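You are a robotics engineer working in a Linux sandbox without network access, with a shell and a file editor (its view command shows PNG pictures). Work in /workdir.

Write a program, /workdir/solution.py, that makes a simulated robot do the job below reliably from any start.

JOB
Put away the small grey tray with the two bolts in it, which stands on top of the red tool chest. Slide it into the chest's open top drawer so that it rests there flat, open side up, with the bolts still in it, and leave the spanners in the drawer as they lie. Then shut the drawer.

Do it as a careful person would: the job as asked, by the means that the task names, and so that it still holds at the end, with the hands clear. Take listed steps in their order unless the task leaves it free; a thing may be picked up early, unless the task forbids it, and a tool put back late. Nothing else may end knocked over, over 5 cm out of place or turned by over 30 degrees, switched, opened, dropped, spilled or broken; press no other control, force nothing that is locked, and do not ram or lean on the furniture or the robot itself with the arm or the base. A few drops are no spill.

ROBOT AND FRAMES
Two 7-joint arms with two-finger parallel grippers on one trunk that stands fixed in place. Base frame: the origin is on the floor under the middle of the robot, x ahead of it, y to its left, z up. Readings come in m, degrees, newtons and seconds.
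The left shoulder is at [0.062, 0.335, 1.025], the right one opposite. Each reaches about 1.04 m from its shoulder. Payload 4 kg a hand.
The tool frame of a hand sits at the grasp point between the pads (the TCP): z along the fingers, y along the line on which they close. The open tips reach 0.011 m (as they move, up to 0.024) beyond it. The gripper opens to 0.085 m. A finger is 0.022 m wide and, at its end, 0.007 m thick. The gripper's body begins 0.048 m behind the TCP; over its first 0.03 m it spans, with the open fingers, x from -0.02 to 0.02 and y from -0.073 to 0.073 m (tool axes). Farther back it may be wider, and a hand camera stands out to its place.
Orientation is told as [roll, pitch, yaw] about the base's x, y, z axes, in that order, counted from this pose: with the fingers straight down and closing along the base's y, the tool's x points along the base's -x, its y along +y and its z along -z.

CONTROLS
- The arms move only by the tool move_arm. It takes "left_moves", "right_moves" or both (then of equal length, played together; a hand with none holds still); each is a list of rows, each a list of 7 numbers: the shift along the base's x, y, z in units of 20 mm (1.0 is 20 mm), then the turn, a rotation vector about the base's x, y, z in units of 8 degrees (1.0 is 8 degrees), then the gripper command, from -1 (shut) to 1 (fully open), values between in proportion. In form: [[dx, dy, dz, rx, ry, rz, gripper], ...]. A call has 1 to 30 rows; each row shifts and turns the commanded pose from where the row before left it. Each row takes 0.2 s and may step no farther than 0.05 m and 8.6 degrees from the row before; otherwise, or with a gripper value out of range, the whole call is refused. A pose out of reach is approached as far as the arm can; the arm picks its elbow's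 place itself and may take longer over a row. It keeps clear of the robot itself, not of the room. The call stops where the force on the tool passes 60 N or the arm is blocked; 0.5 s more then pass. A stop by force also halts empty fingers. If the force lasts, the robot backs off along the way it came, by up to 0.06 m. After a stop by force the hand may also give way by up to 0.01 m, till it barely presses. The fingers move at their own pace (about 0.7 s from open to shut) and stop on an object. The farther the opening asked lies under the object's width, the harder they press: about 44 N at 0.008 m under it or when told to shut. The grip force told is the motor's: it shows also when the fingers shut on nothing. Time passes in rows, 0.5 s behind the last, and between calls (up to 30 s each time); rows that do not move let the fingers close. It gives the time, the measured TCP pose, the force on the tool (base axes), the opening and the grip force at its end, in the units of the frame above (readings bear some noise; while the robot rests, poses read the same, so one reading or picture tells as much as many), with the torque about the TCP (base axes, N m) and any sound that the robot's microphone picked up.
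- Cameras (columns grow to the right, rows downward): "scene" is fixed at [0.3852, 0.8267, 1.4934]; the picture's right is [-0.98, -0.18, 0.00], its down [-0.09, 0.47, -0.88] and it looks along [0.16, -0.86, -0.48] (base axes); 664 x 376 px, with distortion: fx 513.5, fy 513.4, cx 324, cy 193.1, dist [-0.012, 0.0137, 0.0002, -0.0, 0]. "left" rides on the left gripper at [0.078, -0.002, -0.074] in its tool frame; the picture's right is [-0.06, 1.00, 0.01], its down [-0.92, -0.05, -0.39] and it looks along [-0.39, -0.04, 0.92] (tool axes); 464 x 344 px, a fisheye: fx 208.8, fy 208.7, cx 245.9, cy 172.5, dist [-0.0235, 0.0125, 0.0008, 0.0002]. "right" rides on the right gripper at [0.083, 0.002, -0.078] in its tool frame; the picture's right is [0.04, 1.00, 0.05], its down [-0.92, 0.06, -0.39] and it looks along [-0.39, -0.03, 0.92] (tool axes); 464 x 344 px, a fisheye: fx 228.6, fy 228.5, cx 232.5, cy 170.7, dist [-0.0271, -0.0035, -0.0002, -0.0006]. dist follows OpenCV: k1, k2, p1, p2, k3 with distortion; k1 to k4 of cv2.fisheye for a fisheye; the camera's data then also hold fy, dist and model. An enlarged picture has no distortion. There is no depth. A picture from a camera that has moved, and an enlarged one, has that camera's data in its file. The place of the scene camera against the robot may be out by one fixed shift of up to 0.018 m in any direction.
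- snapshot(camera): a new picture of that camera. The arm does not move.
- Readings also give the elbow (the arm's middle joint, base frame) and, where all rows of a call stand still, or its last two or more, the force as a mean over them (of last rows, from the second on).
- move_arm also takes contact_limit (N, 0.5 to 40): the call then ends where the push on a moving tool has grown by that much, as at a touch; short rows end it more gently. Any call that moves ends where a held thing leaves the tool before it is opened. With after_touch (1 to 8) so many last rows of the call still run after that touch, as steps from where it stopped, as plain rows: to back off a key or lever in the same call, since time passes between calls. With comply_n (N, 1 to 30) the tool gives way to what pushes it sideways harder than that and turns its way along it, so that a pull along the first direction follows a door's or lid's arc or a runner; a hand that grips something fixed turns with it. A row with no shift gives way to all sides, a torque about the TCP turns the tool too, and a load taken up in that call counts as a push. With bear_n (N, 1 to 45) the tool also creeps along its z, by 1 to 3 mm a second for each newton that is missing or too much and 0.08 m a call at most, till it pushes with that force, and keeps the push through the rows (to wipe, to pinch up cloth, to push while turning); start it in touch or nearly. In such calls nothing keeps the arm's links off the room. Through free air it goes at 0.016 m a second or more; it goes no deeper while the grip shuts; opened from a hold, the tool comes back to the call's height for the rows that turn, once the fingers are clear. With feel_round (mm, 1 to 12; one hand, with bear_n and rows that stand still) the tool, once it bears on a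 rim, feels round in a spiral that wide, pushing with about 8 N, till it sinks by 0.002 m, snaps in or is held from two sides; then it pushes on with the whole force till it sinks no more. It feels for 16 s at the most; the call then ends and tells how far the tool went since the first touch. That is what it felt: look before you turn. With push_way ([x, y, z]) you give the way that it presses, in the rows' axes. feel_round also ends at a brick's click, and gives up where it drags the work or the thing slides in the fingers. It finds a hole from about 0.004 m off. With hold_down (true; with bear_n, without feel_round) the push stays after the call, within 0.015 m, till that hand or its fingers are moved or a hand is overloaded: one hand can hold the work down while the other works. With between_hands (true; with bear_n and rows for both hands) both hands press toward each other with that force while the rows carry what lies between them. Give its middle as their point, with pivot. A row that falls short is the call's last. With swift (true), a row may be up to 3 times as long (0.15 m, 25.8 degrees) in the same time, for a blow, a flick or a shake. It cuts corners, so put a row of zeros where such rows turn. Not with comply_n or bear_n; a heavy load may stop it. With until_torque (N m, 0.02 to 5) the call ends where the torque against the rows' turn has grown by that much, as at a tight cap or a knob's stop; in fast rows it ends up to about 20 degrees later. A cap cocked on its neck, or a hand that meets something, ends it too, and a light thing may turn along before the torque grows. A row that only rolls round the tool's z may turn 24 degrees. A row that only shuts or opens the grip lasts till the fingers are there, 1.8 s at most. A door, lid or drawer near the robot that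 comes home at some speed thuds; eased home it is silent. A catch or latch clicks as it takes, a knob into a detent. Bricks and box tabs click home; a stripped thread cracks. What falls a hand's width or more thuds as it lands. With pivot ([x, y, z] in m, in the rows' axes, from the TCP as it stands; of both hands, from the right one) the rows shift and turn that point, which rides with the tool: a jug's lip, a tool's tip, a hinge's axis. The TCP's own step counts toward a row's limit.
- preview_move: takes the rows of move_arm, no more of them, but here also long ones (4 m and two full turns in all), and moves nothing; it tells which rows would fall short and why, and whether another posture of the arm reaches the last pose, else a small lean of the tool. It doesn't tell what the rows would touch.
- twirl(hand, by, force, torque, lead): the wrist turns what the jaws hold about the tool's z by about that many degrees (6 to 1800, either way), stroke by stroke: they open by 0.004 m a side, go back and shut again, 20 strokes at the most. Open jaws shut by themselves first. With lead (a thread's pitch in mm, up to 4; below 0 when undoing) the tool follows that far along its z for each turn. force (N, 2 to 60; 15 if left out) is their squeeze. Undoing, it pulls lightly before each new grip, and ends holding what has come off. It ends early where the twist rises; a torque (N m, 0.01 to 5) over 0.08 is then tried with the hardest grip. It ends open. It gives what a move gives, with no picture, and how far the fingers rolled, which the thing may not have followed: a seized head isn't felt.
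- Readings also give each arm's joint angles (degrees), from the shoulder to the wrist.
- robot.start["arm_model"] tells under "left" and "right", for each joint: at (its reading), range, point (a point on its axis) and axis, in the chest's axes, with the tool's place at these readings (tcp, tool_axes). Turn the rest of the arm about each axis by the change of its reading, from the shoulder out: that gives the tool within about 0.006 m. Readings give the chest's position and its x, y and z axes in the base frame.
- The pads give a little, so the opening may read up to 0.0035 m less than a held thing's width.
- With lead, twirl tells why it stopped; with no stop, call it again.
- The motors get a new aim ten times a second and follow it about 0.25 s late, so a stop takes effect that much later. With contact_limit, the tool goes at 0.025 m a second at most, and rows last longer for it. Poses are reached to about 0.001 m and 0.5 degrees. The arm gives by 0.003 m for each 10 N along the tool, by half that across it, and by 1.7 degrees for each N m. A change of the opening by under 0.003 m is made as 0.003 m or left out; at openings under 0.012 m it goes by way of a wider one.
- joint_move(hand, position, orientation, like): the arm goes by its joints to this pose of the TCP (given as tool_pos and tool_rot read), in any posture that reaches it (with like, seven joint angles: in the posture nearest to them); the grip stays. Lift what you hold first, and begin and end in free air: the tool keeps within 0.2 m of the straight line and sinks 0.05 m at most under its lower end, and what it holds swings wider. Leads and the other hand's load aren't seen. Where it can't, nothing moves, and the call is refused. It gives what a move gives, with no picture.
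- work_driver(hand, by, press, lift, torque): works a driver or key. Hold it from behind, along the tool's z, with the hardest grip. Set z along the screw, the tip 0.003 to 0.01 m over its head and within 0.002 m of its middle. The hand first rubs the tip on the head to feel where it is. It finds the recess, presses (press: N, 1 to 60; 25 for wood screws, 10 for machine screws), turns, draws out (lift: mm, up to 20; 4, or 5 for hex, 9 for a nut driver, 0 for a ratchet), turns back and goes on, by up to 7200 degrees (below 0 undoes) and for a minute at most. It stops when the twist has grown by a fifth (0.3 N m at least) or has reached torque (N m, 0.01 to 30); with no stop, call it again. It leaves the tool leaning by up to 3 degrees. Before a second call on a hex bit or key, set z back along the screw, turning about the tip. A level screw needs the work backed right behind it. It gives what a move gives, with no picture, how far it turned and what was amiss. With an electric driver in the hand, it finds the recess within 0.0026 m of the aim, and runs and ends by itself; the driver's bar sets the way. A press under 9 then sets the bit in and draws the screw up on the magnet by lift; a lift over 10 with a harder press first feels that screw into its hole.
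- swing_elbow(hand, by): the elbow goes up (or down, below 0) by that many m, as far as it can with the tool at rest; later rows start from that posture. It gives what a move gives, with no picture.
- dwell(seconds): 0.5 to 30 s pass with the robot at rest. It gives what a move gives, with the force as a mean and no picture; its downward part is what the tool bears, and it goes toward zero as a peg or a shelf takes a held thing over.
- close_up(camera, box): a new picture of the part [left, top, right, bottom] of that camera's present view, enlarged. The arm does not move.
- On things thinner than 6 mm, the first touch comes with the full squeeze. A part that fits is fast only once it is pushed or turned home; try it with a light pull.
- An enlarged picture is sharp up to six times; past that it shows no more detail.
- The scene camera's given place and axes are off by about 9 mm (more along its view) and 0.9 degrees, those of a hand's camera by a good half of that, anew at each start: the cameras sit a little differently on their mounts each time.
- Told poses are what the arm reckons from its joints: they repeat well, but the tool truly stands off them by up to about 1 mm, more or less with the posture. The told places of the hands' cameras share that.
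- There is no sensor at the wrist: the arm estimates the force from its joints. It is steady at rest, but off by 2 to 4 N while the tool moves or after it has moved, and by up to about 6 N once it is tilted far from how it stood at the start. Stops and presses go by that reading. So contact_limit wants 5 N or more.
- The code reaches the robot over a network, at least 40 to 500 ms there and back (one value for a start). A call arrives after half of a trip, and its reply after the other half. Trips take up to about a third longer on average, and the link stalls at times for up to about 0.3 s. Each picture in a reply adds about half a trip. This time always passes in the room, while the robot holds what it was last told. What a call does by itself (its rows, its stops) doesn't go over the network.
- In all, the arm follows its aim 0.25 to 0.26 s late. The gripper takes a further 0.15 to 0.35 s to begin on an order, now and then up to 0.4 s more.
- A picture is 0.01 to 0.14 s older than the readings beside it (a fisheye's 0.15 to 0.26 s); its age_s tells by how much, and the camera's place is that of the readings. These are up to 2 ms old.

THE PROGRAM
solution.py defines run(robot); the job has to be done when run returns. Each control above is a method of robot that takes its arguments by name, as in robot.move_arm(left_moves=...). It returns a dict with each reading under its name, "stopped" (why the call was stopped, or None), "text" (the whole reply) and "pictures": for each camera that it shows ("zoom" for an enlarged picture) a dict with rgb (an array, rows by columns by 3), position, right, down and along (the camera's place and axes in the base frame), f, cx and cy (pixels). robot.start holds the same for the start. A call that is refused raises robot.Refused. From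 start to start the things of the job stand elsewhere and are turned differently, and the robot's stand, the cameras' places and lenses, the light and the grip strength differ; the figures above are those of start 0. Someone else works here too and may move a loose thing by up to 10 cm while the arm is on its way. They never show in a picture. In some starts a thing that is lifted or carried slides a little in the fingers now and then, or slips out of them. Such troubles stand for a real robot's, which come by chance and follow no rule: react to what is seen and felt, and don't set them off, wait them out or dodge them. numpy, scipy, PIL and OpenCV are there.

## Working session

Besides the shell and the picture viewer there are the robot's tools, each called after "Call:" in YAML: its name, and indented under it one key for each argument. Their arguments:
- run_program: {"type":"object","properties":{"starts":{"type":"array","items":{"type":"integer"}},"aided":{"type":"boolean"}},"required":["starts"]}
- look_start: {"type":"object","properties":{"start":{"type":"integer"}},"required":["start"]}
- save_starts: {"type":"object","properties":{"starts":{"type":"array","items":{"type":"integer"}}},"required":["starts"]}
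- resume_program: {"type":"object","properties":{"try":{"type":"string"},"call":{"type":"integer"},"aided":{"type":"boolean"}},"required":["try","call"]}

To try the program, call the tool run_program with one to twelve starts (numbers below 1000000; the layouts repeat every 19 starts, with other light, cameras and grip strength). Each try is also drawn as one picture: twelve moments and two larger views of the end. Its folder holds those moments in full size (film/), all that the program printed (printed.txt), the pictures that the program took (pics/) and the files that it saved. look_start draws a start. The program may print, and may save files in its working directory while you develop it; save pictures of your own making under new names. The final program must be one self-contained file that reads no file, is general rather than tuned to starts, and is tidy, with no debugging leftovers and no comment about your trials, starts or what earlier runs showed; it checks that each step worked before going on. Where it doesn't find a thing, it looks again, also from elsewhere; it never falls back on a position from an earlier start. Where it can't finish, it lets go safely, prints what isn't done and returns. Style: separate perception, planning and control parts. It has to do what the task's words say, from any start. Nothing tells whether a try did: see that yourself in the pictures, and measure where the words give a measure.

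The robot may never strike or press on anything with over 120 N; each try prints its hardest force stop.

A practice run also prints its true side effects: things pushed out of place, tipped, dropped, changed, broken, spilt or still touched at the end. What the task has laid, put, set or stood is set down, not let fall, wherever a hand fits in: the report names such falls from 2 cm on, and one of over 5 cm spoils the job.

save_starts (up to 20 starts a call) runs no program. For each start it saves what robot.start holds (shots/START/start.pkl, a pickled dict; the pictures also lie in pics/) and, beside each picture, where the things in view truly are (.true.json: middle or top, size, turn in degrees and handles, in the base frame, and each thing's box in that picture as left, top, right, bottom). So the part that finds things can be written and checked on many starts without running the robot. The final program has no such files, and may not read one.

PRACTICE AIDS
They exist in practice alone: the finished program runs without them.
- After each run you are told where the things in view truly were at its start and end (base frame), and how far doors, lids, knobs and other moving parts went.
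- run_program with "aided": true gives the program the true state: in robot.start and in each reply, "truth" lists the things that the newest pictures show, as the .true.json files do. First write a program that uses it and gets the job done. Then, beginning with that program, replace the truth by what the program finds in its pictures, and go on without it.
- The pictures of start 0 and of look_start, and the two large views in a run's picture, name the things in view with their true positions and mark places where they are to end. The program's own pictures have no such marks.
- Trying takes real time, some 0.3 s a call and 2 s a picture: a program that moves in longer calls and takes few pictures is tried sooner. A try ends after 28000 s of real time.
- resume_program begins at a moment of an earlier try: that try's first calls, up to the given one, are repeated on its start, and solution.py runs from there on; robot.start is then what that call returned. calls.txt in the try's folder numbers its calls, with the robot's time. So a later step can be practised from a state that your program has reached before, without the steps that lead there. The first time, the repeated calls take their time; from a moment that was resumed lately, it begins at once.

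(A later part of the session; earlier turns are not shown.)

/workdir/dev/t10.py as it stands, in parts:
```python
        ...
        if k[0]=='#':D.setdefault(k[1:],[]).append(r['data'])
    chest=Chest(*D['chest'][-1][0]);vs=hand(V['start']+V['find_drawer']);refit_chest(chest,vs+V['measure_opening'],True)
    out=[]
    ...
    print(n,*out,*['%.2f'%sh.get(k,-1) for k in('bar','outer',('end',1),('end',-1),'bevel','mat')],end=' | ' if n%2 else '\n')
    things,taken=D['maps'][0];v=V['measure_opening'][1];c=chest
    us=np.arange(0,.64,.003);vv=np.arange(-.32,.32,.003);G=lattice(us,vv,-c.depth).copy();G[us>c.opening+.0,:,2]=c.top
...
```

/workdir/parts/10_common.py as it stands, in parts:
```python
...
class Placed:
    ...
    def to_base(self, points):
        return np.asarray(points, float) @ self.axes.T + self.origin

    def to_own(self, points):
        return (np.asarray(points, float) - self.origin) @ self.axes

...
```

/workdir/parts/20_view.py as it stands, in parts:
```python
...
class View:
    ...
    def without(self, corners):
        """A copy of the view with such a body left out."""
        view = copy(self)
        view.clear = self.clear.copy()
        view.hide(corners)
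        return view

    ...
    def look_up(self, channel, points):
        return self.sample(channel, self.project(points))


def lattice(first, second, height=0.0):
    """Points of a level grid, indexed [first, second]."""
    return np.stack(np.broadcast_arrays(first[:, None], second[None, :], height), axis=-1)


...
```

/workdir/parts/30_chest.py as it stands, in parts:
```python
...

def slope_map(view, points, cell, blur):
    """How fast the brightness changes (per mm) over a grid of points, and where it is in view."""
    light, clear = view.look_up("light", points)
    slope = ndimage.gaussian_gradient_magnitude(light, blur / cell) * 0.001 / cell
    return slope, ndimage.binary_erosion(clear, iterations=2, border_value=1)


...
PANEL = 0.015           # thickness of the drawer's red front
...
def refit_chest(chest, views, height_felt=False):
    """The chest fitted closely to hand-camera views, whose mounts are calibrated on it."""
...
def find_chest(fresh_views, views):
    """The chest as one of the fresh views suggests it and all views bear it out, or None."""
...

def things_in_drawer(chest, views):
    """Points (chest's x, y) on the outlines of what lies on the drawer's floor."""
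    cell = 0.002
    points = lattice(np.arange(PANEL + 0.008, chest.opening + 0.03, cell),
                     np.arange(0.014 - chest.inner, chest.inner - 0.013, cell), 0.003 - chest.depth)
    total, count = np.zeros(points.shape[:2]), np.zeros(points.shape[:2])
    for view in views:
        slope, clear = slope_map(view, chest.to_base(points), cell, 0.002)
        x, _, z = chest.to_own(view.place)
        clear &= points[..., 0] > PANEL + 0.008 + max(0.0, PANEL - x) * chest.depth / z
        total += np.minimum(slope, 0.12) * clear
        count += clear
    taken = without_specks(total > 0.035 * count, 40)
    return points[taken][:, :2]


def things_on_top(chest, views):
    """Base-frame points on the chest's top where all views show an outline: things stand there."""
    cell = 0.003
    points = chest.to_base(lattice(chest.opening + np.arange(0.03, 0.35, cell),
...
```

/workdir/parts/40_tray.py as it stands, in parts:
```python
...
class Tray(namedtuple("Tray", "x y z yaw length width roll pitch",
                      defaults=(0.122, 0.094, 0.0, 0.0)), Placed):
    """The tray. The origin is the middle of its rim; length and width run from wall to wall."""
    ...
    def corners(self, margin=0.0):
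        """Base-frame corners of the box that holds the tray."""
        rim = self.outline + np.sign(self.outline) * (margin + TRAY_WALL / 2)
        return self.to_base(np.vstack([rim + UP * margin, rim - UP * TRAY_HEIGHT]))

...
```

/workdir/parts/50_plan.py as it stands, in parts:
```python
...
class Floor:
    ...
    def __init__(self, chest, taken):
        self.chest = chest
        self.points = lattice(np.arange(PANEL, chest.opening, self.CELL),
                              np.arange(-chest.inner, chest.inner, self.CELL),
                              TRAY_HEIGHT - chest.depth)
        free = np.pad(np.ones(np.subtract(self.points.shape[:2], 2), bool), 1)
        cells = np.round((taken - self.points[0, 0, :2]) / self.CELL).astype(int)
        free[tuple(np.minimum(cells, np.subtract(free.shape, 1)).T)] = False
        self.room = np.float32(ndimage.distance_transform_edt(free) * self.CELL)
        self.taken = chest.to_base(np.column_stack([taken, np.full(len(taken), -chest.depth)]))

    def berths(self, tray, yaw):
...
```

View /workdir/dev/a.png

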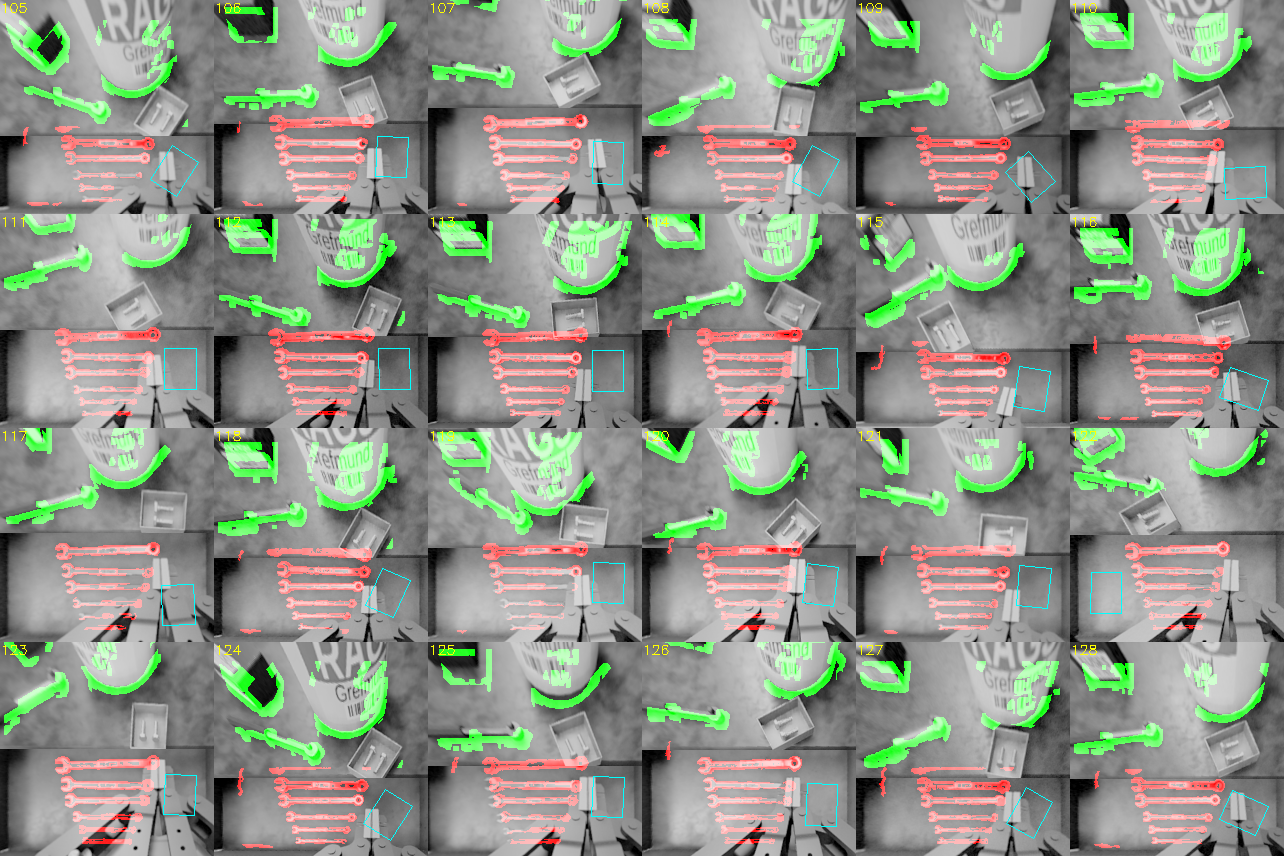

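```bash
cd /workdir && python - <<'E'
p='parts/30_chest.py';s=open(p).read()
a=s.index('def slope_map');b=s.index('# =====',a)
s=s[:a]+'''def outlines(views, points, cell, least_slope):
    """Where things lie on a level grid of points: the brightness changes there in most views.

    least_slope is in log brightness per mm. Glints and whatever stands off the plane show in
    different cells from each side, and so drop out.
    """
    votes = np.zeros(points.shape[:2], int)
    for view in views:
        light, clear = view.look_up("light", points)
        slope = ndimage.gaussian_gradient_magnitude(light, 1.0) * 0.001 / cell
        clear = ndimage.binary_erosion(clear, iterations=3, border_value=1)
        votes += np.where(ndimage.maximum_filter(slope, 3) > least_slope, 1, -1) * clear
    labels, _ = ndimage.label(votes > 0, np.ones((3, 3)))
    return points[(labels > 0) & (np.bincount(labels.ravel()) >= 30)[labels]]


'''+s[b:]
a=s.index('def things_in_drawer')
s=s[:a]+'''def things_in_drawer(chest, views):
    """Base-frame points on the outlines of what lies on the drawer's floor."""
    cell = 0.002
    floor = lattice(np.arange(PANEL + 0.008, chest.opening + 0.01, cell),
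                    np.arange(0.014 - chest.inner, chest.inner - 0.013, cell), 0.003 - chest.depth)
    front = chest.to_base(list(product((0, PANEL + 0.003), np.linspace(-chest.half, chest.half, 9),
                                       (0, -chest.depth))))
    return outlines([view.without(front) for view in views], chest.to_base(floor), cell, 0.04)


def things_on_top(chest, views):
    """Base-frame points on the outlines of what stands on the chest's top."""
    cell = 0.003
    top = lattice(chest.opening + np.arange(0.03, 0.35, cell),
                  np.arange(-chest.half, chest.half, cell), chest.top + 0.008)
    return outlines(views, chest.to_base(top), cell, 0.045)


'''
open(p,'w').write(s)
p='parts/50_plan.py';s=open(p).read()
s=s.replace('''        self.chest = chest
        self.points''','''        self.chest, self.taken = chest, taken
        self.points''').replace('''        cells = np.round((taken - self.points[0, 0, :2]) / self.CELL).astype(int)
''','''        cells = np.round((chest.to_own(taken) - self.points[0, 0])[:, :2] / self.CELL).astype(int)
''').replace('''        self.taken = chest.to_base(np.column_stack([taken, np.full(len(taken), -chest.depth)]))
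''','')
open(p,'w').write(s)
p='dev/t10.py';s=open(p).read()
s=s.replace("refit_chest(chest,vs+","find_chest(V['find_drawer'],vs);refit_chest(chest,vs,True);refit_chest(chest,vs+")
s=s.replace("things,taken=D['maps'][0];","W=[x.without(Tray(*D['tray'][0][0]).corners(.008)) for x in V['find_drawer']+V['measure_opening']];things=things_on_top(chest,W[-2:]);taken=things_in_drawer(chest,W);")
open(p,'w').write(s)
E
cd dev; python t10.py $(seq 105 128) | grep -e 112 -e 125
```

```text
111 30/9 31/5 0.97 0.92 1.00 1.00 0.91 0.63 | 112 40/4 43/6 1.00 0.93 1.00 1.00 0.89 0.73
125 37/8 38/9 1.00 0.98 1.00 1.00 0.85 0.66 | 126 46/5 50/3 1.00 0.99 1.00 1.00 0.96 0.81
```

View /workdir/dev/a.png

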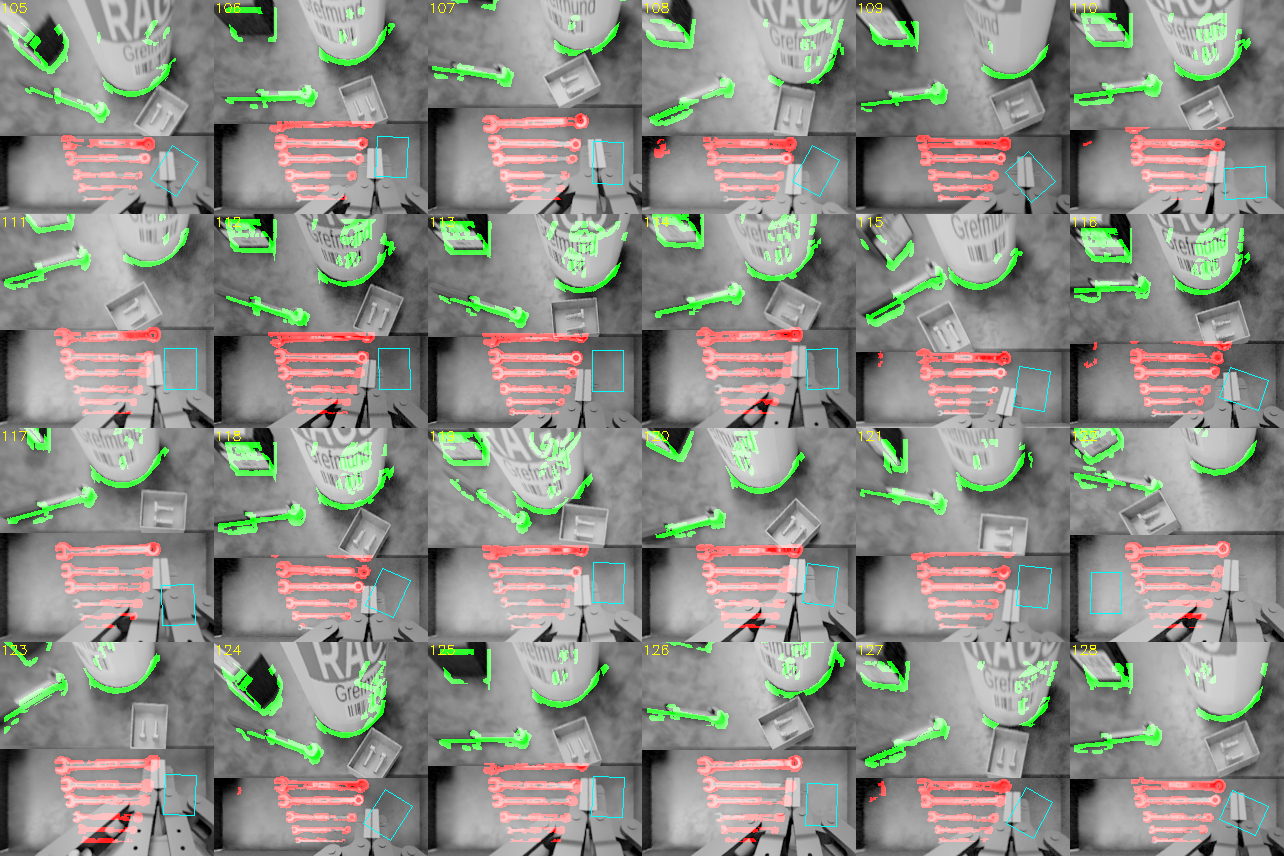

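```bash
cd /workdir && wc -l parts/* && cat dev/build.sh dev/rec.py dev/inj.py && cat parts/10_common.py parts/20_view.py
```

```text
  109 parts/10_common.py
  175 parts/20_view.py
  223 parts/30_chest.py
  137 parts/40_tray.py
  219 parts/50_plan.py
  112 parts/60_rig.py
  341 parts/70_job.py
 1316 total
#!/bin/bash
cd /workdir
if [ "$1" = final ]; then cat parts/*.py | grep -v '^ *trace(' > solution.py; else cat parts/*.py dev/rec.py $1 > solution.py; fi
python -m py_compile solution.py && wc -l solution.py


# ---- dev recorder ----
import pickle as _pk, sys as _sys, time as _tm, traceback as _tb
_LOG=[]
def _plain(a):
    if isinstance(a,tuple): return tuple(_plain(x) for x in a)
    if isinstance(a,list): return [_plain(x) for x in a]
    return a
def _fmt(a):
    if isinstance(a,(tuple,list)): return '('+' '.join(_fmt(x) for x in a)+')'
    if isinstance(a,np.ndarray): return _fmt(a.tolist()) if a.size<8 else 'arr%s'%(a.shape,)
    if isinstance(a,(float,np.floating)): return '%.4f'%a if abs(a)<1.5 else '%.1f'%a
    return str(a)
def trace(tag,*a):
    _LOG.append(('#'+tag,{'pictures':{},'data':_plain(a)}));print('#',tag,*map(_fmt,a))
class _Proxy:
    def __init__(s,r): s._r=r;s.start=r.start;s.Refused=r.Refused;_LOG.append(('start',r.start))
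    def __getattr__(s,n):
        def f(**k):
            st=[x.name for x in _tb.extract_stack() if x.name not in('f','_play','<listcomp>','<dictcomp>','view')]
            try: r=getattr(s._r,n)(**k)
            except s.Refused as e: print('REFUSED',n,e);raise
            _LOG.append(((st[-2] if st[-1] in('sight','look_from') else st[-1]) if n=='snapshot' else n,r))
            if 't' in r and n!='snapshot':
                hs=[h for h in HANDS if h+'_moves' in k or k.get('hand')==h]
                print('%6.1f'%r['t'],'/'.join(st[-2:]),*[(h[0],r[h+'_tool_pos'],[round(x) for x in r[h+'_joint angles']],r[h+'_ft_force'],r[h+'_grip_width']) for h in hs],r['stopped'] or '',*[l for l in r['text'].split('\n') if 'heard' in l or 'short' in l])
            return r
        return f
_run=run
def run(robot):
    _sys.stdout=open('out.txt','w',buffering=1)
    try: _run(_Proxy(robot))
    except Exception: print(_tb.format_exc());raise
    finally: _pk.dump(_LOG,open('log.pkl','wb'))

# ---- dev: inject a drop ----
import zlib
_play0=Rig._play;_st={}
def _play(self,steps,**o):
    if not _st:
        g=np.random.default_rng(zlib.crc32(self.robot.start['pictures']['scene']['rgb'].tobytes()));_st.update(at=int(g.choice([1,1,1,2])),f=g.random(),n=0)
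    if any(x.name=='carry' for x in _tb.extract_stack()):
        _st['n']+=1
        if _st['n']-1==_st['at']:
            h=next(iter(steps));k=max(1,int(_st['f']*len(steps[h])));print('Looking INJECT     drop',_st['at'],'%.2f'%_st['f'])
            _play0(self,{h:steps[h][:k]},**o);self.opening[h]=.02;_play0(self,{h:np.zeros((3,6))});self.opening[h]=0;_play0(self,{h:np.zeros((3,6))})
            self.reading['stopped']='the held thing left the tool';return self.reading['stopped']
    return _play0(self,steps,**o)
Rig._play=_play
"""Put the bolt tray away in the tool chest's top drawer, then shut the drawer.

The tray is wider than the gripper opens, so a leaning hand pinches one of its walls, slides it
over the front edge of the chest's top and lowers it onto bare drawer floor beside the spanners.
The drawer is then eased home by its handle.

Parts: shared geometry, perception, planning, control, and the job that ties them together.
Lengths are in m, angles in degrees and forces in N unless a name says otherwise.
"""
from collections import namedtuple
from contextlib import suppress
from copy import copy
from itertools import product

import cv2
import numpy as np
from scipy import ndimage
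from scipy.optimize import least_squares
from scipy.spatial.transform import Rotation

# ==================================================================================================
# Shared geometry
# ==================================================================================================

HANDS = ("left", "right")
SIDE = {"left": 1, "right": -1}
UP = np.array([0.0, 0.0, 1.0])
FINGERS_DOWN = np.diag([-1.0, 1.0, -1.0])
FULL_OPENING = 0.085
TIP_REACH = 0.024       # how far the shut fingertips stand beyond the TCP
FINGER_HALF = 0.011     # half a finger's width


class Pose(namedtuple("Pose", "position axes")):
    """A tool's place and axes."""

    def shifted(self, shift):
        return Pose(self.position + shift, self.axes)

    def turn_to(self, other):
        return Rotation.from_matrix(other.axes @ self.axes.T)

    def near(self, other, distance, angle):
        return (np.linalg.norm(other.position - self.position) < distance
                and np.degrees(self.turn_to(other).magnitude()) < angle)


class Setback(Exception):
    """A step of the job did not work."""


def other_hand(hand):
    return HANDS[1 - HANDS.index(hand)]


def way(heading):
    """The level unit vector of a heading."""
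    return np.array([np.cos(np.radians(heading)), np.sin(np.radians(heading)), 0.0])


def heading_of(vector):
    return np.degrees(np.arctan2(vector[1], vector[0]))


def wrap(angle, period=360.0):
    return (angle + period / 2) % period - period / 2


def turned(heading):
    """Axes turned about the vertical."""
    return np.column_stack([way(heading), way(heading + 90), UP])


def leaning(heading, lean):
    """Tool axes with the fingers swung from straight down toward a heading, camera on top."""
    sin, cos = np.sin(np.radians(lean)), np.cos(np.radians(lean))
    ahead = way(heading)
    return np.column_stack([ahead * cos + UP * sin, way(heading - 90), ahead * sin - UP * cos])


def box_distance(points, low, high):
    """Distance from an upright box; below zero inside it."""
    beyond = np.maximum(low - points, points - high)
    return np.linalg.norm(np.maximum(beyond, 0), axis=-1) + np.minimum(beyond.max(-1), 0)


class Placed:
    """Frame changes for a record that has x, y, z and axes."""

    @property
    def origin(self):
        return np.array([self.x, self.y, self.z])

    def to_base(self, points):
        return np.asarray(points, float) @ self.axes.T + self.origin

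    def to_own(self, points):
        return (np.asarray(points, float) - self.origin) @ self.axes

    def pose_to_base(self, pose):
        return Pose(self.to_base(pose.position), self.axes @ pose.axes)

    def pose_to_own(self, pose):
        return Pose(self.to_own(pose.position), self.axes.T @ pose.axes)

    def moved_to(self, point):
        return self._replace(x=point[0], y=point[1], z=point[2])


# ==================================================================================================
# Perception: cameras and edge fitting
# ==================================================================================================

MOUNT_DOUBT = np.array([0.003, 0.003, 0.004, 0.006, 0.006, 0.006])  # m and rad, camera axes
EDGE_DOUBT = 1.0        # pixels

# A straight model edge. kind is "ridge" for a bright line; for "red" and "light" that channel
# rises toward `into`. width is the line's breadth, or the least blur under which a step is sought.
Edge = namedtuple("Edge", "start end kind into count width", defaults=(None, 12, 0.0))


class View:
    """One picture, its camera's model and the pixels that show the room."""

    def __init__(self, camera, picture, mounts, tool=None, opening=FULL_OPENING):
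        self.camera, self.mounts = camera, mounts
        self.place = np.array(picture["position"], float)
        told = np.column_stack([picture["right"], picture["down"], picture["along"]])
        self.axes = Rotation.from_matrix(told).as_matrix()
        self.focal = np.array([picture["f"], picture.get("fy", picture["f"])])
        self.centre = np.array([picture["cx"], picture["cy"]])
        self.fisheye = picture.get("model") == "fisheye"
        self.bend = np.array(picture.get("dist", np.zeros(4)), float)[:4 if self.fisheye else 2]
        rgb = np.asarray(picture["rgb"], np.float32)
        height, width = rgb.shape[:2]
        self.clear = np.full((height, width), not self.fisheye, np.float32)
        cv2.circle(self.clear, (width // 2, height // 2), width // 2 - 3, 1, cv2.FILLED)
        if tool is not None:
            self._hide_fingers(tool, opening)
        shown = rgb[self.clear > 0] + 1
        grey = shown.mean(1, keepdims=True)
        lit = grey[:, 0] >= np.median(grey) / 2
        rgb = rgb / np.median((shown / grey)[lit], axis=0)
        self.light = np.log(rgb.mean(2) + 12)
        self.red = (rgb[..., 0] - rgb[..., 1:].mean(2)) / 100
        self.redness = 100 * self.red / (rgb.sum(2) + 30)

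    def hide(self, corners):
        """Leave out the pixels that the convex body with these corners covers."""
        cv2.fillConvexPoly(self.clear, cv2.convexHull(self.project(corners).astype(np.int32)), 0)

    def without(self, corners):
        """A copy of the view with such a body left out."""
        view = copy(self)
        view.clear = self.clear.copy()
        view.hide(corners)
        return view

    def _hide_fingers(self, tool, opening):
        gap, tip = opening / 2, TIP_REACH + 0.002 - 0.013 * (opening / FULL_OPENING) ** 2
        pad = [(y, z) for y in (gap - 0.004, gap + 0.013) for z in (tip - 0.05, tip)]
        links = [(gap - 0.004, tip - 0.038), (gap + 0.03, tip - 0.042), (0.075, -0.07), (0, -0.07)]
        for side, (outline, half) in product((-1, 1), ((pad, 0.014), (links, 0.022))):
            corners = np.array([(x, side * y, z) for x in (-half, half) for y, z in outline])
            self.hide(tool.position + corners @ tool.axes.T)

    def project(self, points, mount=None):
        """Pixels of base-frame points, with the camera's mounting error taken out."""
        mount = self.mounts[self.camera] if mount is None else mount
        axes = self.axes @ Rotation.from_rotvec(mount[3:]).as_matrix()
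        seen = (points - self.place) @ axes - mount[:3]
        aside = np.hypot(seen[..., 0], seen[..., 1]) + 1e-9
        if self.fisheye:
            radius = np.minimum(np.arctan2(aside, seen[..., 2]), 1.6)
        else:
            radius = np.minimum(aside / np.maximum(seen[..., 2], 1e-6), 1.6)
        radius = radius * np.polyval(np.r_[self.bend[::-1], 1.0], radius ** 2)
        return seen[..., :2] * (radius / aside)[..., None] * self.focal + self.centre

    def sample(self, channel, pixels):
        """A channel's values at a 2-D array of pixels, and whether each shows the room."""
        pixels = np.ascontiguousarray(pixels, np.float32)
        values = cv2.remap(getattr(self, channel), pixels, None, cv2.INTER_LINEAR,
                           borderMode=cv2.BORDER_REPLICATE)
        return values, cv2.remap(self.clear, pixels, None, cv2.INTER_LINEAR) > 0.99

    def look_up(self, channel, points):
        return self.sample(channel, self.project(points))


def lattice(first, second, height=0.0):
    """Points of a level grid, indexed [first, second]."""
    return np.stack(np.broadcast_arrays(first[:, None], second[None, :], height), axis=-1)


def edge_points(edge):
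    share = (np.arange(edge.count)[:, None] + 0.5) / edge.count
    return np.asarray(edge.start) * (1 - share) + np.asarray(edge.end) * share


Match = namedtuple("Match", "view name found pixels normals shown")


def match_edge(view, thing, name, edge, reach):
    """Seek a model edge in a picture, up to `reach` (m) to either side of where it should be."""
    own = edge_points(edge)
    points = thing.to_base(own)
    pixels = view.project(points)
    along = view.project(thing.to_base(own + 0.01 * np.subtract(edge.end, edge.start))) - pixels
    normals = along[:, ::-1] * [1, -1] / (np.linalg.norm(along, axis=1, keepdims=True) + 1e-9)
    if edge.kind != "ridge":
        inward = view.project(thing.to_base(own + 0.002 * np.asarray(edge.into))) - pixels
        normals *= np.sign((inward * normals).sum(1, keepdims=True))
    scale = view.focal[0] / np.median(np.linalg.norm(points - view.place, axis=1))
    step, blur, span = 0.25, max(0.9, 0.42 * edge.width * scale), max(2.0, reach * scale)
    offsets = np.arange(-span - 2 * blur, span + 2 * blur, step)
    profile, clear = view.sample("red" if edge.kind == "red" else "light",
                                 pixels[:, None] + offsets[:, None] * normals[:, None])
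    profile = profile - profile.mean(1, keepdims=True)
    order = 2 if edge.kind == "ridge" else 1
    response = ndimage.gaussian_filter1d(profile, blur / step, axis=1, order=order, mode="nearest")
    response *= -(-blur / step) ** order
    peaks = (response == ndimage.maximum_filter1d(response, 3, axis=1)) & (abs(offsets) <= span)
    strength = np.where(peaks, response * (1 - 0.4 * (offsets / span) ** 2), 0.0)
    shown = clear.all(1)
    found = shown & (strength.max(1) > 0.035)
    pixels = pixels + offsets[strength.argmax(1), None] * normals
    return Match(view, name, found, pixels[found], normals[found], shown)


def match_edges(thing, views, reach):
    edges = thing.edges()
    return [match_edge(view, thing, name, edges[name], reach)
            for view in views for name in thing.edges_seen_from(view.place) if name in edges]


def misses(thing, matches, mounts):
    """For each match, the pixel distances between the model's edge and the picture's."""
    points = {name: edge_points(edge) for name, edge in thing.edges().items()}
    axes, origin = thing.axes, thing.origin
    return [((m.view.project(points[m.name][m.found] @ axes.T + origin, mounts.get(m.view.camera))
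              - m.pixels) * m.normals).sum(1) for m in matches]


def fit(thing, doubts, views, reaches, calibrate=()):
    """Adjust the fields of a model that `doubts` names till its edges lie on the pictures' edges.

    doubts holds each field's prior spread. The mounts of the cameras in `calibrate` are refined
    along with them.
    """
    names, spread = list(doubts), np.array(list(doubts.values()))
    prior = np.array([getattr(thing, name) for name in names])
    known = views[0].mounts
    state = np.concatenate([np.zeros(len(names))] + [known[c] / MOUNT_DOUBT for c in calibrate])

    def unpack(state):
        fields = dict(zip(names, prior + state[:len(names)] * spread))
        mounts = state[len(names):].reshape(-1, 6) * MOUNT_DOUBT
        return thing._replace(**fields), dict(zip(calibrate, mounts))

    def residuals(state, matches, tolerance):
        model, mounts = unpack(state)
        miss = np.concatenate(misses(model, matches, mounts)) / tolerance
        softened = np.sign(miss) * np.sqrt(np.log1p(miss ** 2)) * tolerance / EDGE_DOUBT
        return np.concatenate([softened, state])

    for reach in reaches:
        matches = match_edges(unpack(state)[0], views, reach)
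        state = least_squares(residuals, state, args=(matches, max(0.6, 200 * reach)),
                              method="lm", ftol=1e-4).x
        known.update(unpack(state)[1])
    return unpack(state)[0]


def support(thing, views, tolerance=1.5):
    """For each model edge, the share of its points in view that lie on an edge of the pictures."""
    matches = match_edges(thing, views, 0.0025 + 0.001 * tolerance)
    hits, shown = {}, {}
    for match, miss in zip(matches, misses(thing, matches, {})):
        hits[match.name] = hits.get(match.name, 0) + np.sum(abs(miss) < tolerance)
        shown[match.name] = shown.get(match.name, 0) + match.shown.sum()
    return {name: hits[name] / shown[name] for name in hits if shown[name] >= 3}
```

```bash
cd /workdir && cat parts/30_chest.py parts/40_tray.py
```

```text
class Sweep:
    """A square level grid whose maps can be turned, to try a pattern at every place and heading."""

    def __init__(self, middle, radius, cell):
        self.middle, self.cell = np.asarray(middle, float), cell
        self.half = int(np.ceil(radius / cell))
        self.ticks = np.arange(-self.half, self.half + 1) * cell
        self.points = lattice(self.ticks, self.ticks) + self.middle

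    def turn(self, image, yaw):
        matrix = cv2.getRotationMatrix2D((self.half, self.half), -float(yaw), 1.0)
        return cv2.warpAffine(np.float32(image), matrix, image.shape)

    def mean(self, image, size, at=(0.0, 0.0)):
        """For each cell, the mean over a box of that size that lies `at` from it."""
        cells = [2 * round(length / self.cell / 2) + 1 for length in size]
        shift = [-round(length / self.cell) for length in at]
        return np.roll(cv2.blur(image, cells[::-1]), shift, axis=(0, 1))

    def best(self, scores, yaw):
        """The highest score of a turned map, its base-frame point, and that yaw."""
        row, column = np.unravel_index(scores.argmax(), scores.shape)
        offset = turned(yaw) @ [self.ticks[row], self.ticks[column], 0.0]
        return Find(float(scores[row, column]), self.middle + offset, float(yaw))


Find = namedtuple("Find", "score point yaw")


def best_of(finds):
    return max(finds, key=lambda find: find.score)


def outlines(views, points, cell, least_slope):
    """Where things lie on a level grid of points: the brightness changes there in most views.

    least_slope is in log brightness per mm. Glints and whatever stands off the plane show in
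    different cells from each side, and so drop out.
    """
    votes = np.zeros(points.shape[:2], int)
    for view in views:
        light, clear = view.look_up("light", points)
        slope = ndimage.gaussian_gradient_magnitude(light, 1.0) * 0.001 / cell
        clear = ndimage.binary_erosion(clear, iterations=3, border_value=1)
        votes += np.where(ndimage.maximum_filter(slope, 3) > least_slope, 1, -1) * clear
    labels, _ = ndimage.label(votes > 0, np.ones((3, 3)))
    return points[(labels > 0) & (np.bincount(labels.ravel()) >= 30)[labels]]


# ==================================================================================================
# Perception: the chest and its top drawer
# ==================================================================================================

PANEL = 0.015           # thickness of the drawer's red front
BAR_OUT = 0.029         # from that front's face to the middle of the handle bar
BAR_DOWN = 0.015        # from that front's top edge down to the middle of the bar
BAR_HALF = 0.006        # half the bar's thickness
SIDE_WALL = 0.012       # how far that front stands out beyond the drawer's floor on each side
CHAMFER = 0.011         # bevel along the front edge of the chest's top
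SEARCH_PLANE = 0.9      # about bench height


class Chest(namedtuple("Chest", "x y z yaw opening inner half depth top",
                       defaults=(None, None, 0.308, 0.085, 0.065)), Placed):
    """The drawer and the top above it.

    The origin is the middle of the drawer front's outer top edge; x runs into the chest, y to the
    left. half and inner are half the widths of the front and of the drawer's floor. That floor lies
    `depth` below the origin; the chest's top lies `top` above it and begins at x = opening.
    opening and inner are None till they have been measured.
    """

    @property
    def axes(self):
        return turned(self.yaw)

    def slid(self, distance):
        """The same chest with its drawer pushed in by that much."""
        moved = self.moved_to(self.to_base([distance, 0, 0]))
        return moved._replace(opening=self.opening - distance)

    def edges(self):
        def across(x, z, *rest):
            return Edge((x, 0.03 - self.half, z), (x, self.half - 0.03, z), *rest)

        edges = {"outer": across(0, 0, "red", (1, 0, 0), 24),
                 "inner": across(PANEL, 0, "red", (-1, 0, 0), 24),
                 "foot": across(PANEL, -self.depth, "red", (-1, 0, 0), 24),
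                 "bar": across(-BAR_OUT, BAR_HALF - BAR_DOWN, "ridge", None, 24, 2 * BAR_HALF)}
        for side in (-1, 1):
            end, inward = side * self.half, (0, -side, 0)
            edges["end", side] = Edge((0.002, end, 0), (PANEL - 0.002, end, 0), "red", inward, 6)
            if self.inner is not None:
                wall = side * self.inner, -self.depth
                edges["wall", side] = Edge((0.06, *wall), (0.2, *wall), "light", inward)
        if self.opening is not None:
            edges["bevel"] = across(self.opening, self.top - CHAMFER, "light", (1, 0, 1), 24)
            edges["mat"] = across(self.opening + CHAMFER, self.top, "light", (1, 0, 0), 24)
        return edges

    def edges_seen_from(self, place):
        x, y, _ = self.to_own(place)
        names = ["bar", "outer", "inner" if x < PANEL else "foot"]
        names += [(part, side) for part in ("end", "wall") for side in (-1, 1)
                  if side * y < self.half - 0.03]
        return names + (["bevel", "mat"] if x < (self.opening or 0) else [])


def front_maps(view, sweep):
    """Where a grid looks like the front's lit red edge, and where like the bright handle bar."""
    window = 2 * round(0.015 / sweep.cell) + 1
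    redness, clear = view.look_up("redness", sweep.points)
    glow = np.maximum(view.look_up("red", sweep.points)[0], 0)
    red = np.clip((redness - 0.1) / 0.1, 0, 1) * clear
    red *= glow / (ndimage.maximum_filter(glow, window) + 0.01)
    light, _ = view.look_up("light", sweep.points)
    bar = np.clip((light - ndimage.grey_opening(light, window)) / 0.4, 0, 1) * clear
    return red, ndimage.maximum_filter(bar * (1 - red), 3)


def front_scores(sweep, maps, yaw):
    """How well a long, lone red strip with a bar before it fits each cell."""
    red, bar = (sweep.turn(image, yaw) for image in maps)
    strip = sweep.mean(red, (0, 0.5), (PANEL / 2, 0)) - sweep.mean(red, (0.04, 0.5), (0.07, 0))
    return np.maximum(strip, 0) * (0.2 + sweep.mean(bar, (0, 0.5), (-BAR_OUT, 0)))


def spot_front(view):
    """A rough pose of the drawer's front from one view, or None.

    The strip is sought on an arbitrary level plane. Where both ends show, its length on that plane
    tells its true height.
    """
    sweep = Sweep((0.5, 0.0, SEARCH_PLANE), 0.9, 0.006)
    maps = front_maps(view, sweep)
    find = best_of(sweep.best(front_scores(sweep, maps, yaw), yaw) for yaw in range(-90, 91))
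    chest = Chest(*find.point, find.yaw)
    along = np.arange(-0.7, 0.7, 0.003)
    red, clear = view.look_up("red", chest.to_base(lattice(np.arange(-0.003, 0.02, 0.003), along)))
    beside, _ = view.look_up("red", chest.to_base(lattice(np.arange(0.05, 0.07, 0.003), along)))
    profile, clear = red.max(0) - np.maximum(beside.mean(0), 0), clear.all(0)
    level = 0.35 * np.percentile(profile * clear, 85)
    gain = np.cumsum(np.where(clear, np.clip(profile - level, -level, level), -0.01 * level))
    last = np.argmax(gain - np.minimum.accumulate(gain))
    first = np.argmin(gain[:last + 1])
    first_shown, last_shown = (clear[max(0, end - 3):end + 4].all() for end in (first, last))
    first, last = along[first], along[last]
    if find.score < 0.25 or last - first < chest.half:
        return None
    if first_shown != last_shown:
        end = first + chest.half if first_shown else last - chest.half
        return chest.moved_to(chest.to_base([0, end, 0]))
    scale = 2 * chest.half / (last - first) if first_shown else 1.0
    middle = chest.to_base([0, (first + last) / 2, 0])
    return chest.moved_to(view.place + (middle - view.place) * scale)


def rough_chest(views):
    """Where most views put the drawer's front, or None."""
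    sightings = [chest[:4] for chest in map(spot_front, views) if chest]
    return Chest(*np.median(sightings, axis=0)) if sightings else None


def find_opening(chest, views):
    """How far behind the drawer's front the bevelled edge of the top runs, or None."""
    openings = np.arange(0.03, 0.45, 0.001)
    across = np.linspace(-chest.half, chest.half, 120)
    steps = []
    for view, back in product(views, (0.0, CHAMFER)):
        points = lattice(openings + back, across, chest.top - CHAMFER + back)
        light, clear = view.look_up("light", chest.to_base(points))
        rise = ndimage.gaussian_filter(light, 2.0, order=(1, 0)) * clear
        steps.append(np.clip(np.median(rise, axis=1), -0.05, 0.05))
    scores = np.minimum(np.mean(steps[0::2], axis=0), np.mean(steps[1::2], axis=0))
    return openings[scores.argmax()] if scores.max() > 0.006 else None


def refit_chest(chest, views, height_felt=False):
    """The chest fitted closely to hand-camera views, whose mounts are calibrated on it."""
    doubts = dict(x=0.03, y=0.03, z=0.0003 if height_felt else 0.03, yaw=3.0,
                  half=0.006, inner=0.006, depth=0.003)
    if chest.opening is not None:
        doubts.update(opening=0.005, top=0.001)
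    return fit(chest, doubts, views, (0.005, 0.004, 0.003), HANDS)


def find_chest(fresh_views, views):
    """The chest as one of the fresh views suggests it and all views bear it out, or None."""
    doubts = dict(x=0.05, y=0.05, z=0.05, yaw=4.0)
    for chest in filter(None, map(spot_front, fresh_views)):
        views[0].mounts.update({hand: np.zeros(6) for hand in HANDS})
        chest = fit(chest, doubts, views, (0.04, 0.02))
        chest = fit(chest, doubts, views, (0.015, 0.008), HANDS)
        chest = refit_chest(chest._replace(inner=chest.half - SIDE_WALL), views)
        shares = support(chest, views, tolerance=2.0)
        if all(shares.get(name, 0) > 0.6 for name in ("bar", "outer", ("end", -1), ("end", 1))):
            return chest
    return None


def looks_shut(chest, view):
    """Whether the handle bar shows where it stands with the drawer home."""
    return support(chest.slid(chest.opening), [view], tolerance=4.0).get("bar", 0) > 0.6


def things_in_drawer(chest, views):
    """Base-frame points on the outlines of what lies on the drawer's floor."""
    cell = 0.002
    floor = lattice(np.arange(PANEL + 0.008, chest.opening + 0.01, cell),
                    np.arange(0.014 - chest.inner, chest.inner - 0.013, cell), 0.003 - chest.depth)
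    front = chest.to_base(list(product((0, PANEL + 0.003), np.linspace(-chest.half, chest.half, 9),
                                       (0, -chest.depth))))
    return outlines([view.without(front) for view in views], chest.to_base(floor), cell, 0.04)


def things_on_top(chest, views):
    """Base-frame points on the outlines of what stands on the chest's top."""
    cell = 0.003
    top = lattice(chest.opening + np.arange(0.03, 0.35, cell),
                  np.arange(-chest.half, chest.half, cell), chest.top + 0.008)
    return outlines(views, chest.to_base(top), cell, 0.045)


# ==================================================================================================
# Perception: the tray and its bolts
# ==================================================================================================

TRAY_HEIGHT = 0.027     # from the tray's foot to the bright line of its rim
TRAY_WALL = 0.003
BOLTS = 2
THREAD_SIZE = (0.024, 0.006)
THREAD_PITCH = 0.0034
THREAD_HEIGHT = 0.013   # of a lying bolt's shank over the tray's foot
THREAD_MIN = 0.28


class Tray(namedtuple("Tray", "x y z yaw length width roll pitch",
                      defaults=(0.122, 0.094, 0.0, 0.0)), Placed):
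    """The tray. The origin is the middle of its rim; length and width run from wall to wall."""

    @property
    def axes(self):
        angles = [self.roll, self.pitch, self.yaw]
        return Rotation.from_euler("xyz", angles, degrees=True).as_matrix()

    @property
    def tilt(self):
        return np.hypot(self.roll, self.pitch)

    @property
    def outline(self):
        signs = np.array([(1, -1, 0), (1, 1, 0), (-1, 1, 0), (-1, -1, 0)])
        return signs * [self.length / 2, self.width / 2, 0]

    def facing(self, yaw):
        """The same tray, told by whichever of its two yaws is nearer to that one."""
        if abs(wrap(self.yaw - yaw)) < 90:
            return self
        return self._replace(yaw=wrap(self.yaw + 180), roll=-self.roll, pitch=-self.pitch)

    def corners(self, margin=0.0):
        """Base-frame corners of the box that holds the tray."""
        rim = self.outline + np.sign(self.outline) * (margin + TRAY_WALL / 2)
        return self.to_base(np.vstack([rim + UP * margin, rim - UP * TRAY_HEIGHT]))

    def edges(self):
        corners = self.outline
        return {wall: Edge(corners[wall], corners[(wall + 1) % 4], "ridge", None, 18, TRAY_WALL)
                for wall in range(4)}

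    def edges_seen_from(self, place):
        return range(4)


def rim_scores(sweep, light, clear, yaw):
    """How well the tray's rim fits each cell, lengthwise along the yaw and across it."""
    light, clear = sweep.turn(light, yaw), sweep.turn(clear, yaw)
    lines = []
    for order in ((0, 2), (2, 0)):
        bend = -cv2.Sobel(light, -1, *order, ksize=3, scale=0.25)
        line = np.tanh(bend / 0.05) * clear + 0.2 * (1 - clear)
        lines.append(line)
    size = Tray._field_defaults["length"], Tray._field_defaults["width"]
    scores = []
    for first, second in (size, size[::-1]):
        walls = []
        for side in (-0.5, 0.5):
            walls.append(cv2.dilate(sweep.mean(lines[0], (0, second), (side * first, 0)), None))
            walls.append(cv2.dilate(sweep.mean(lines[1], (first, 0), (0, side * second)), None))
        scores.append(cv2.dilate((np.mean(walls, axis=0) + np.min(walls, axis=0)) / 2, None))
    return scores


def rim_candidates(views, middle, radius):
    """The likeliest rims around a point, at that point's height."""
    sweep = Sweep(middle, radius + 0.08, 0.002)
    inside = np.linalg.norm(sweep.points - middle, axis=-1) < radius
    maps = []
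    for view in views:
        light, clear = view.look_up("light", sweep.points)
        maps.append((cv2.GaussianBlur(light, None, 0.9), ndimage.binary_erosion(clear)))
    finds = []
    for yaw in range(0, 90, 3):
        along, across = np.mean([rim_scores(sweep, *each, yaw) for each in maps], axis=0) * inside
        finds += [sweep.best(along, yaw), sweep.best(across, yaw)._replace(yaw=yaw + 90.0)]
    return sorted(finds, key=lambda find: -find.score)[:3]


def rim_support(tray, views):
    """The share of the rim that the pictures bear out, the weakest wall counting most."""
    shares = list(support(tray, views).values())
    return (np.mean(shares) + min(shares)) / 2 if len(shares) >= 3 else 0.0


def find_tray(views, guess, radius, level):
    """The tray, open side up, within a radius of a guess and about as high, or None.

    A tray that stands level on a known surface has its size measured; otherwise its tilt is.
    """
    doubts = dict(x=0.02, y=0.02, yaw=6.0)
    if level:
        doubts.update(z=0.002, length=0.004, width=0.004)
    else:
        doubts.update(z=0.008, roll=4.0, pitch=4.0)
    seeds = [Tray(*find.point, find.yaw, guess.length, guess.width)
             for find in rim_candidates(views, guess.origin, radius)]
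    trays = [fit(seed, doubts, views, (0.007, 0.004, 0.002)) for seed in [guess, *seeds]]
    tray = max(trays, key=lambda tray: rim_support(tray, views)).facing(guess.yaw)
    trace("support", [rim_support(t, views) for t in trays], tray.z - guess.z)
    if rim_support(tray, views) < 0.65:
        return None
    return tray._replace(z=guess.z) if level else tray


def thread_scores(sweep, light, yaw):
    """How plainly stripes of about a bolt's pitch run on, without a break, along that yaw."""
    ripple = np.tanh(ndimage.gaussian_filter(sweep.turn(light, yaw), 1.4, order=(2, 0)) / 0.006)
    phases = 2 * np.pi * sweep.ticks[:, None] / THREAD_PITCH
    strength = np.hypot(*(sweep.mean(ripple * wave(phases), (2 * THREAD_PITCH, THREAD_SIZE[1]))
                          for wave in (np.cos, np.sin)))
    return ndimage.minimum_filter1d(strength, round(THREAD_SIZE[0] / sweep.cell), axis=0)


def count_bolts(tray, close_view):
    """How many bolts show their threads inside the tray."""
    sweep = Sweep(tray.to_base([0, 0, THREAD_HEIGHT - TRAY_HEIGHT]), 0.08, 0.0005)
    light, _ = close_view.look_up("light", sweep.points)
    scores = {yaw: thread_scores(sweep, light, yaw) for yaw in range(0, 180, 10)}
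    vacant = np.all(abs(tray.to_own(sweep.points)[..., :2]) < tray.outline[1, :2], axis=-1)
    for count in range(BOLTS):
        thread = best_of(sweep.best(score * sweep.turn(vacant, yaw), yaw)
                         for yaw, score in scores.items())
        trace("thread", thread)
        if thread.score < THREAD_MIN:
            return count
        offset = abs((sweep.points - thread.point) @ turned(thread.yaw))[..., :2]
        vacant &= np.any(offset > np.add(THREAD_SIZE, 0.003), axis=-1)
    return BOLTS
```

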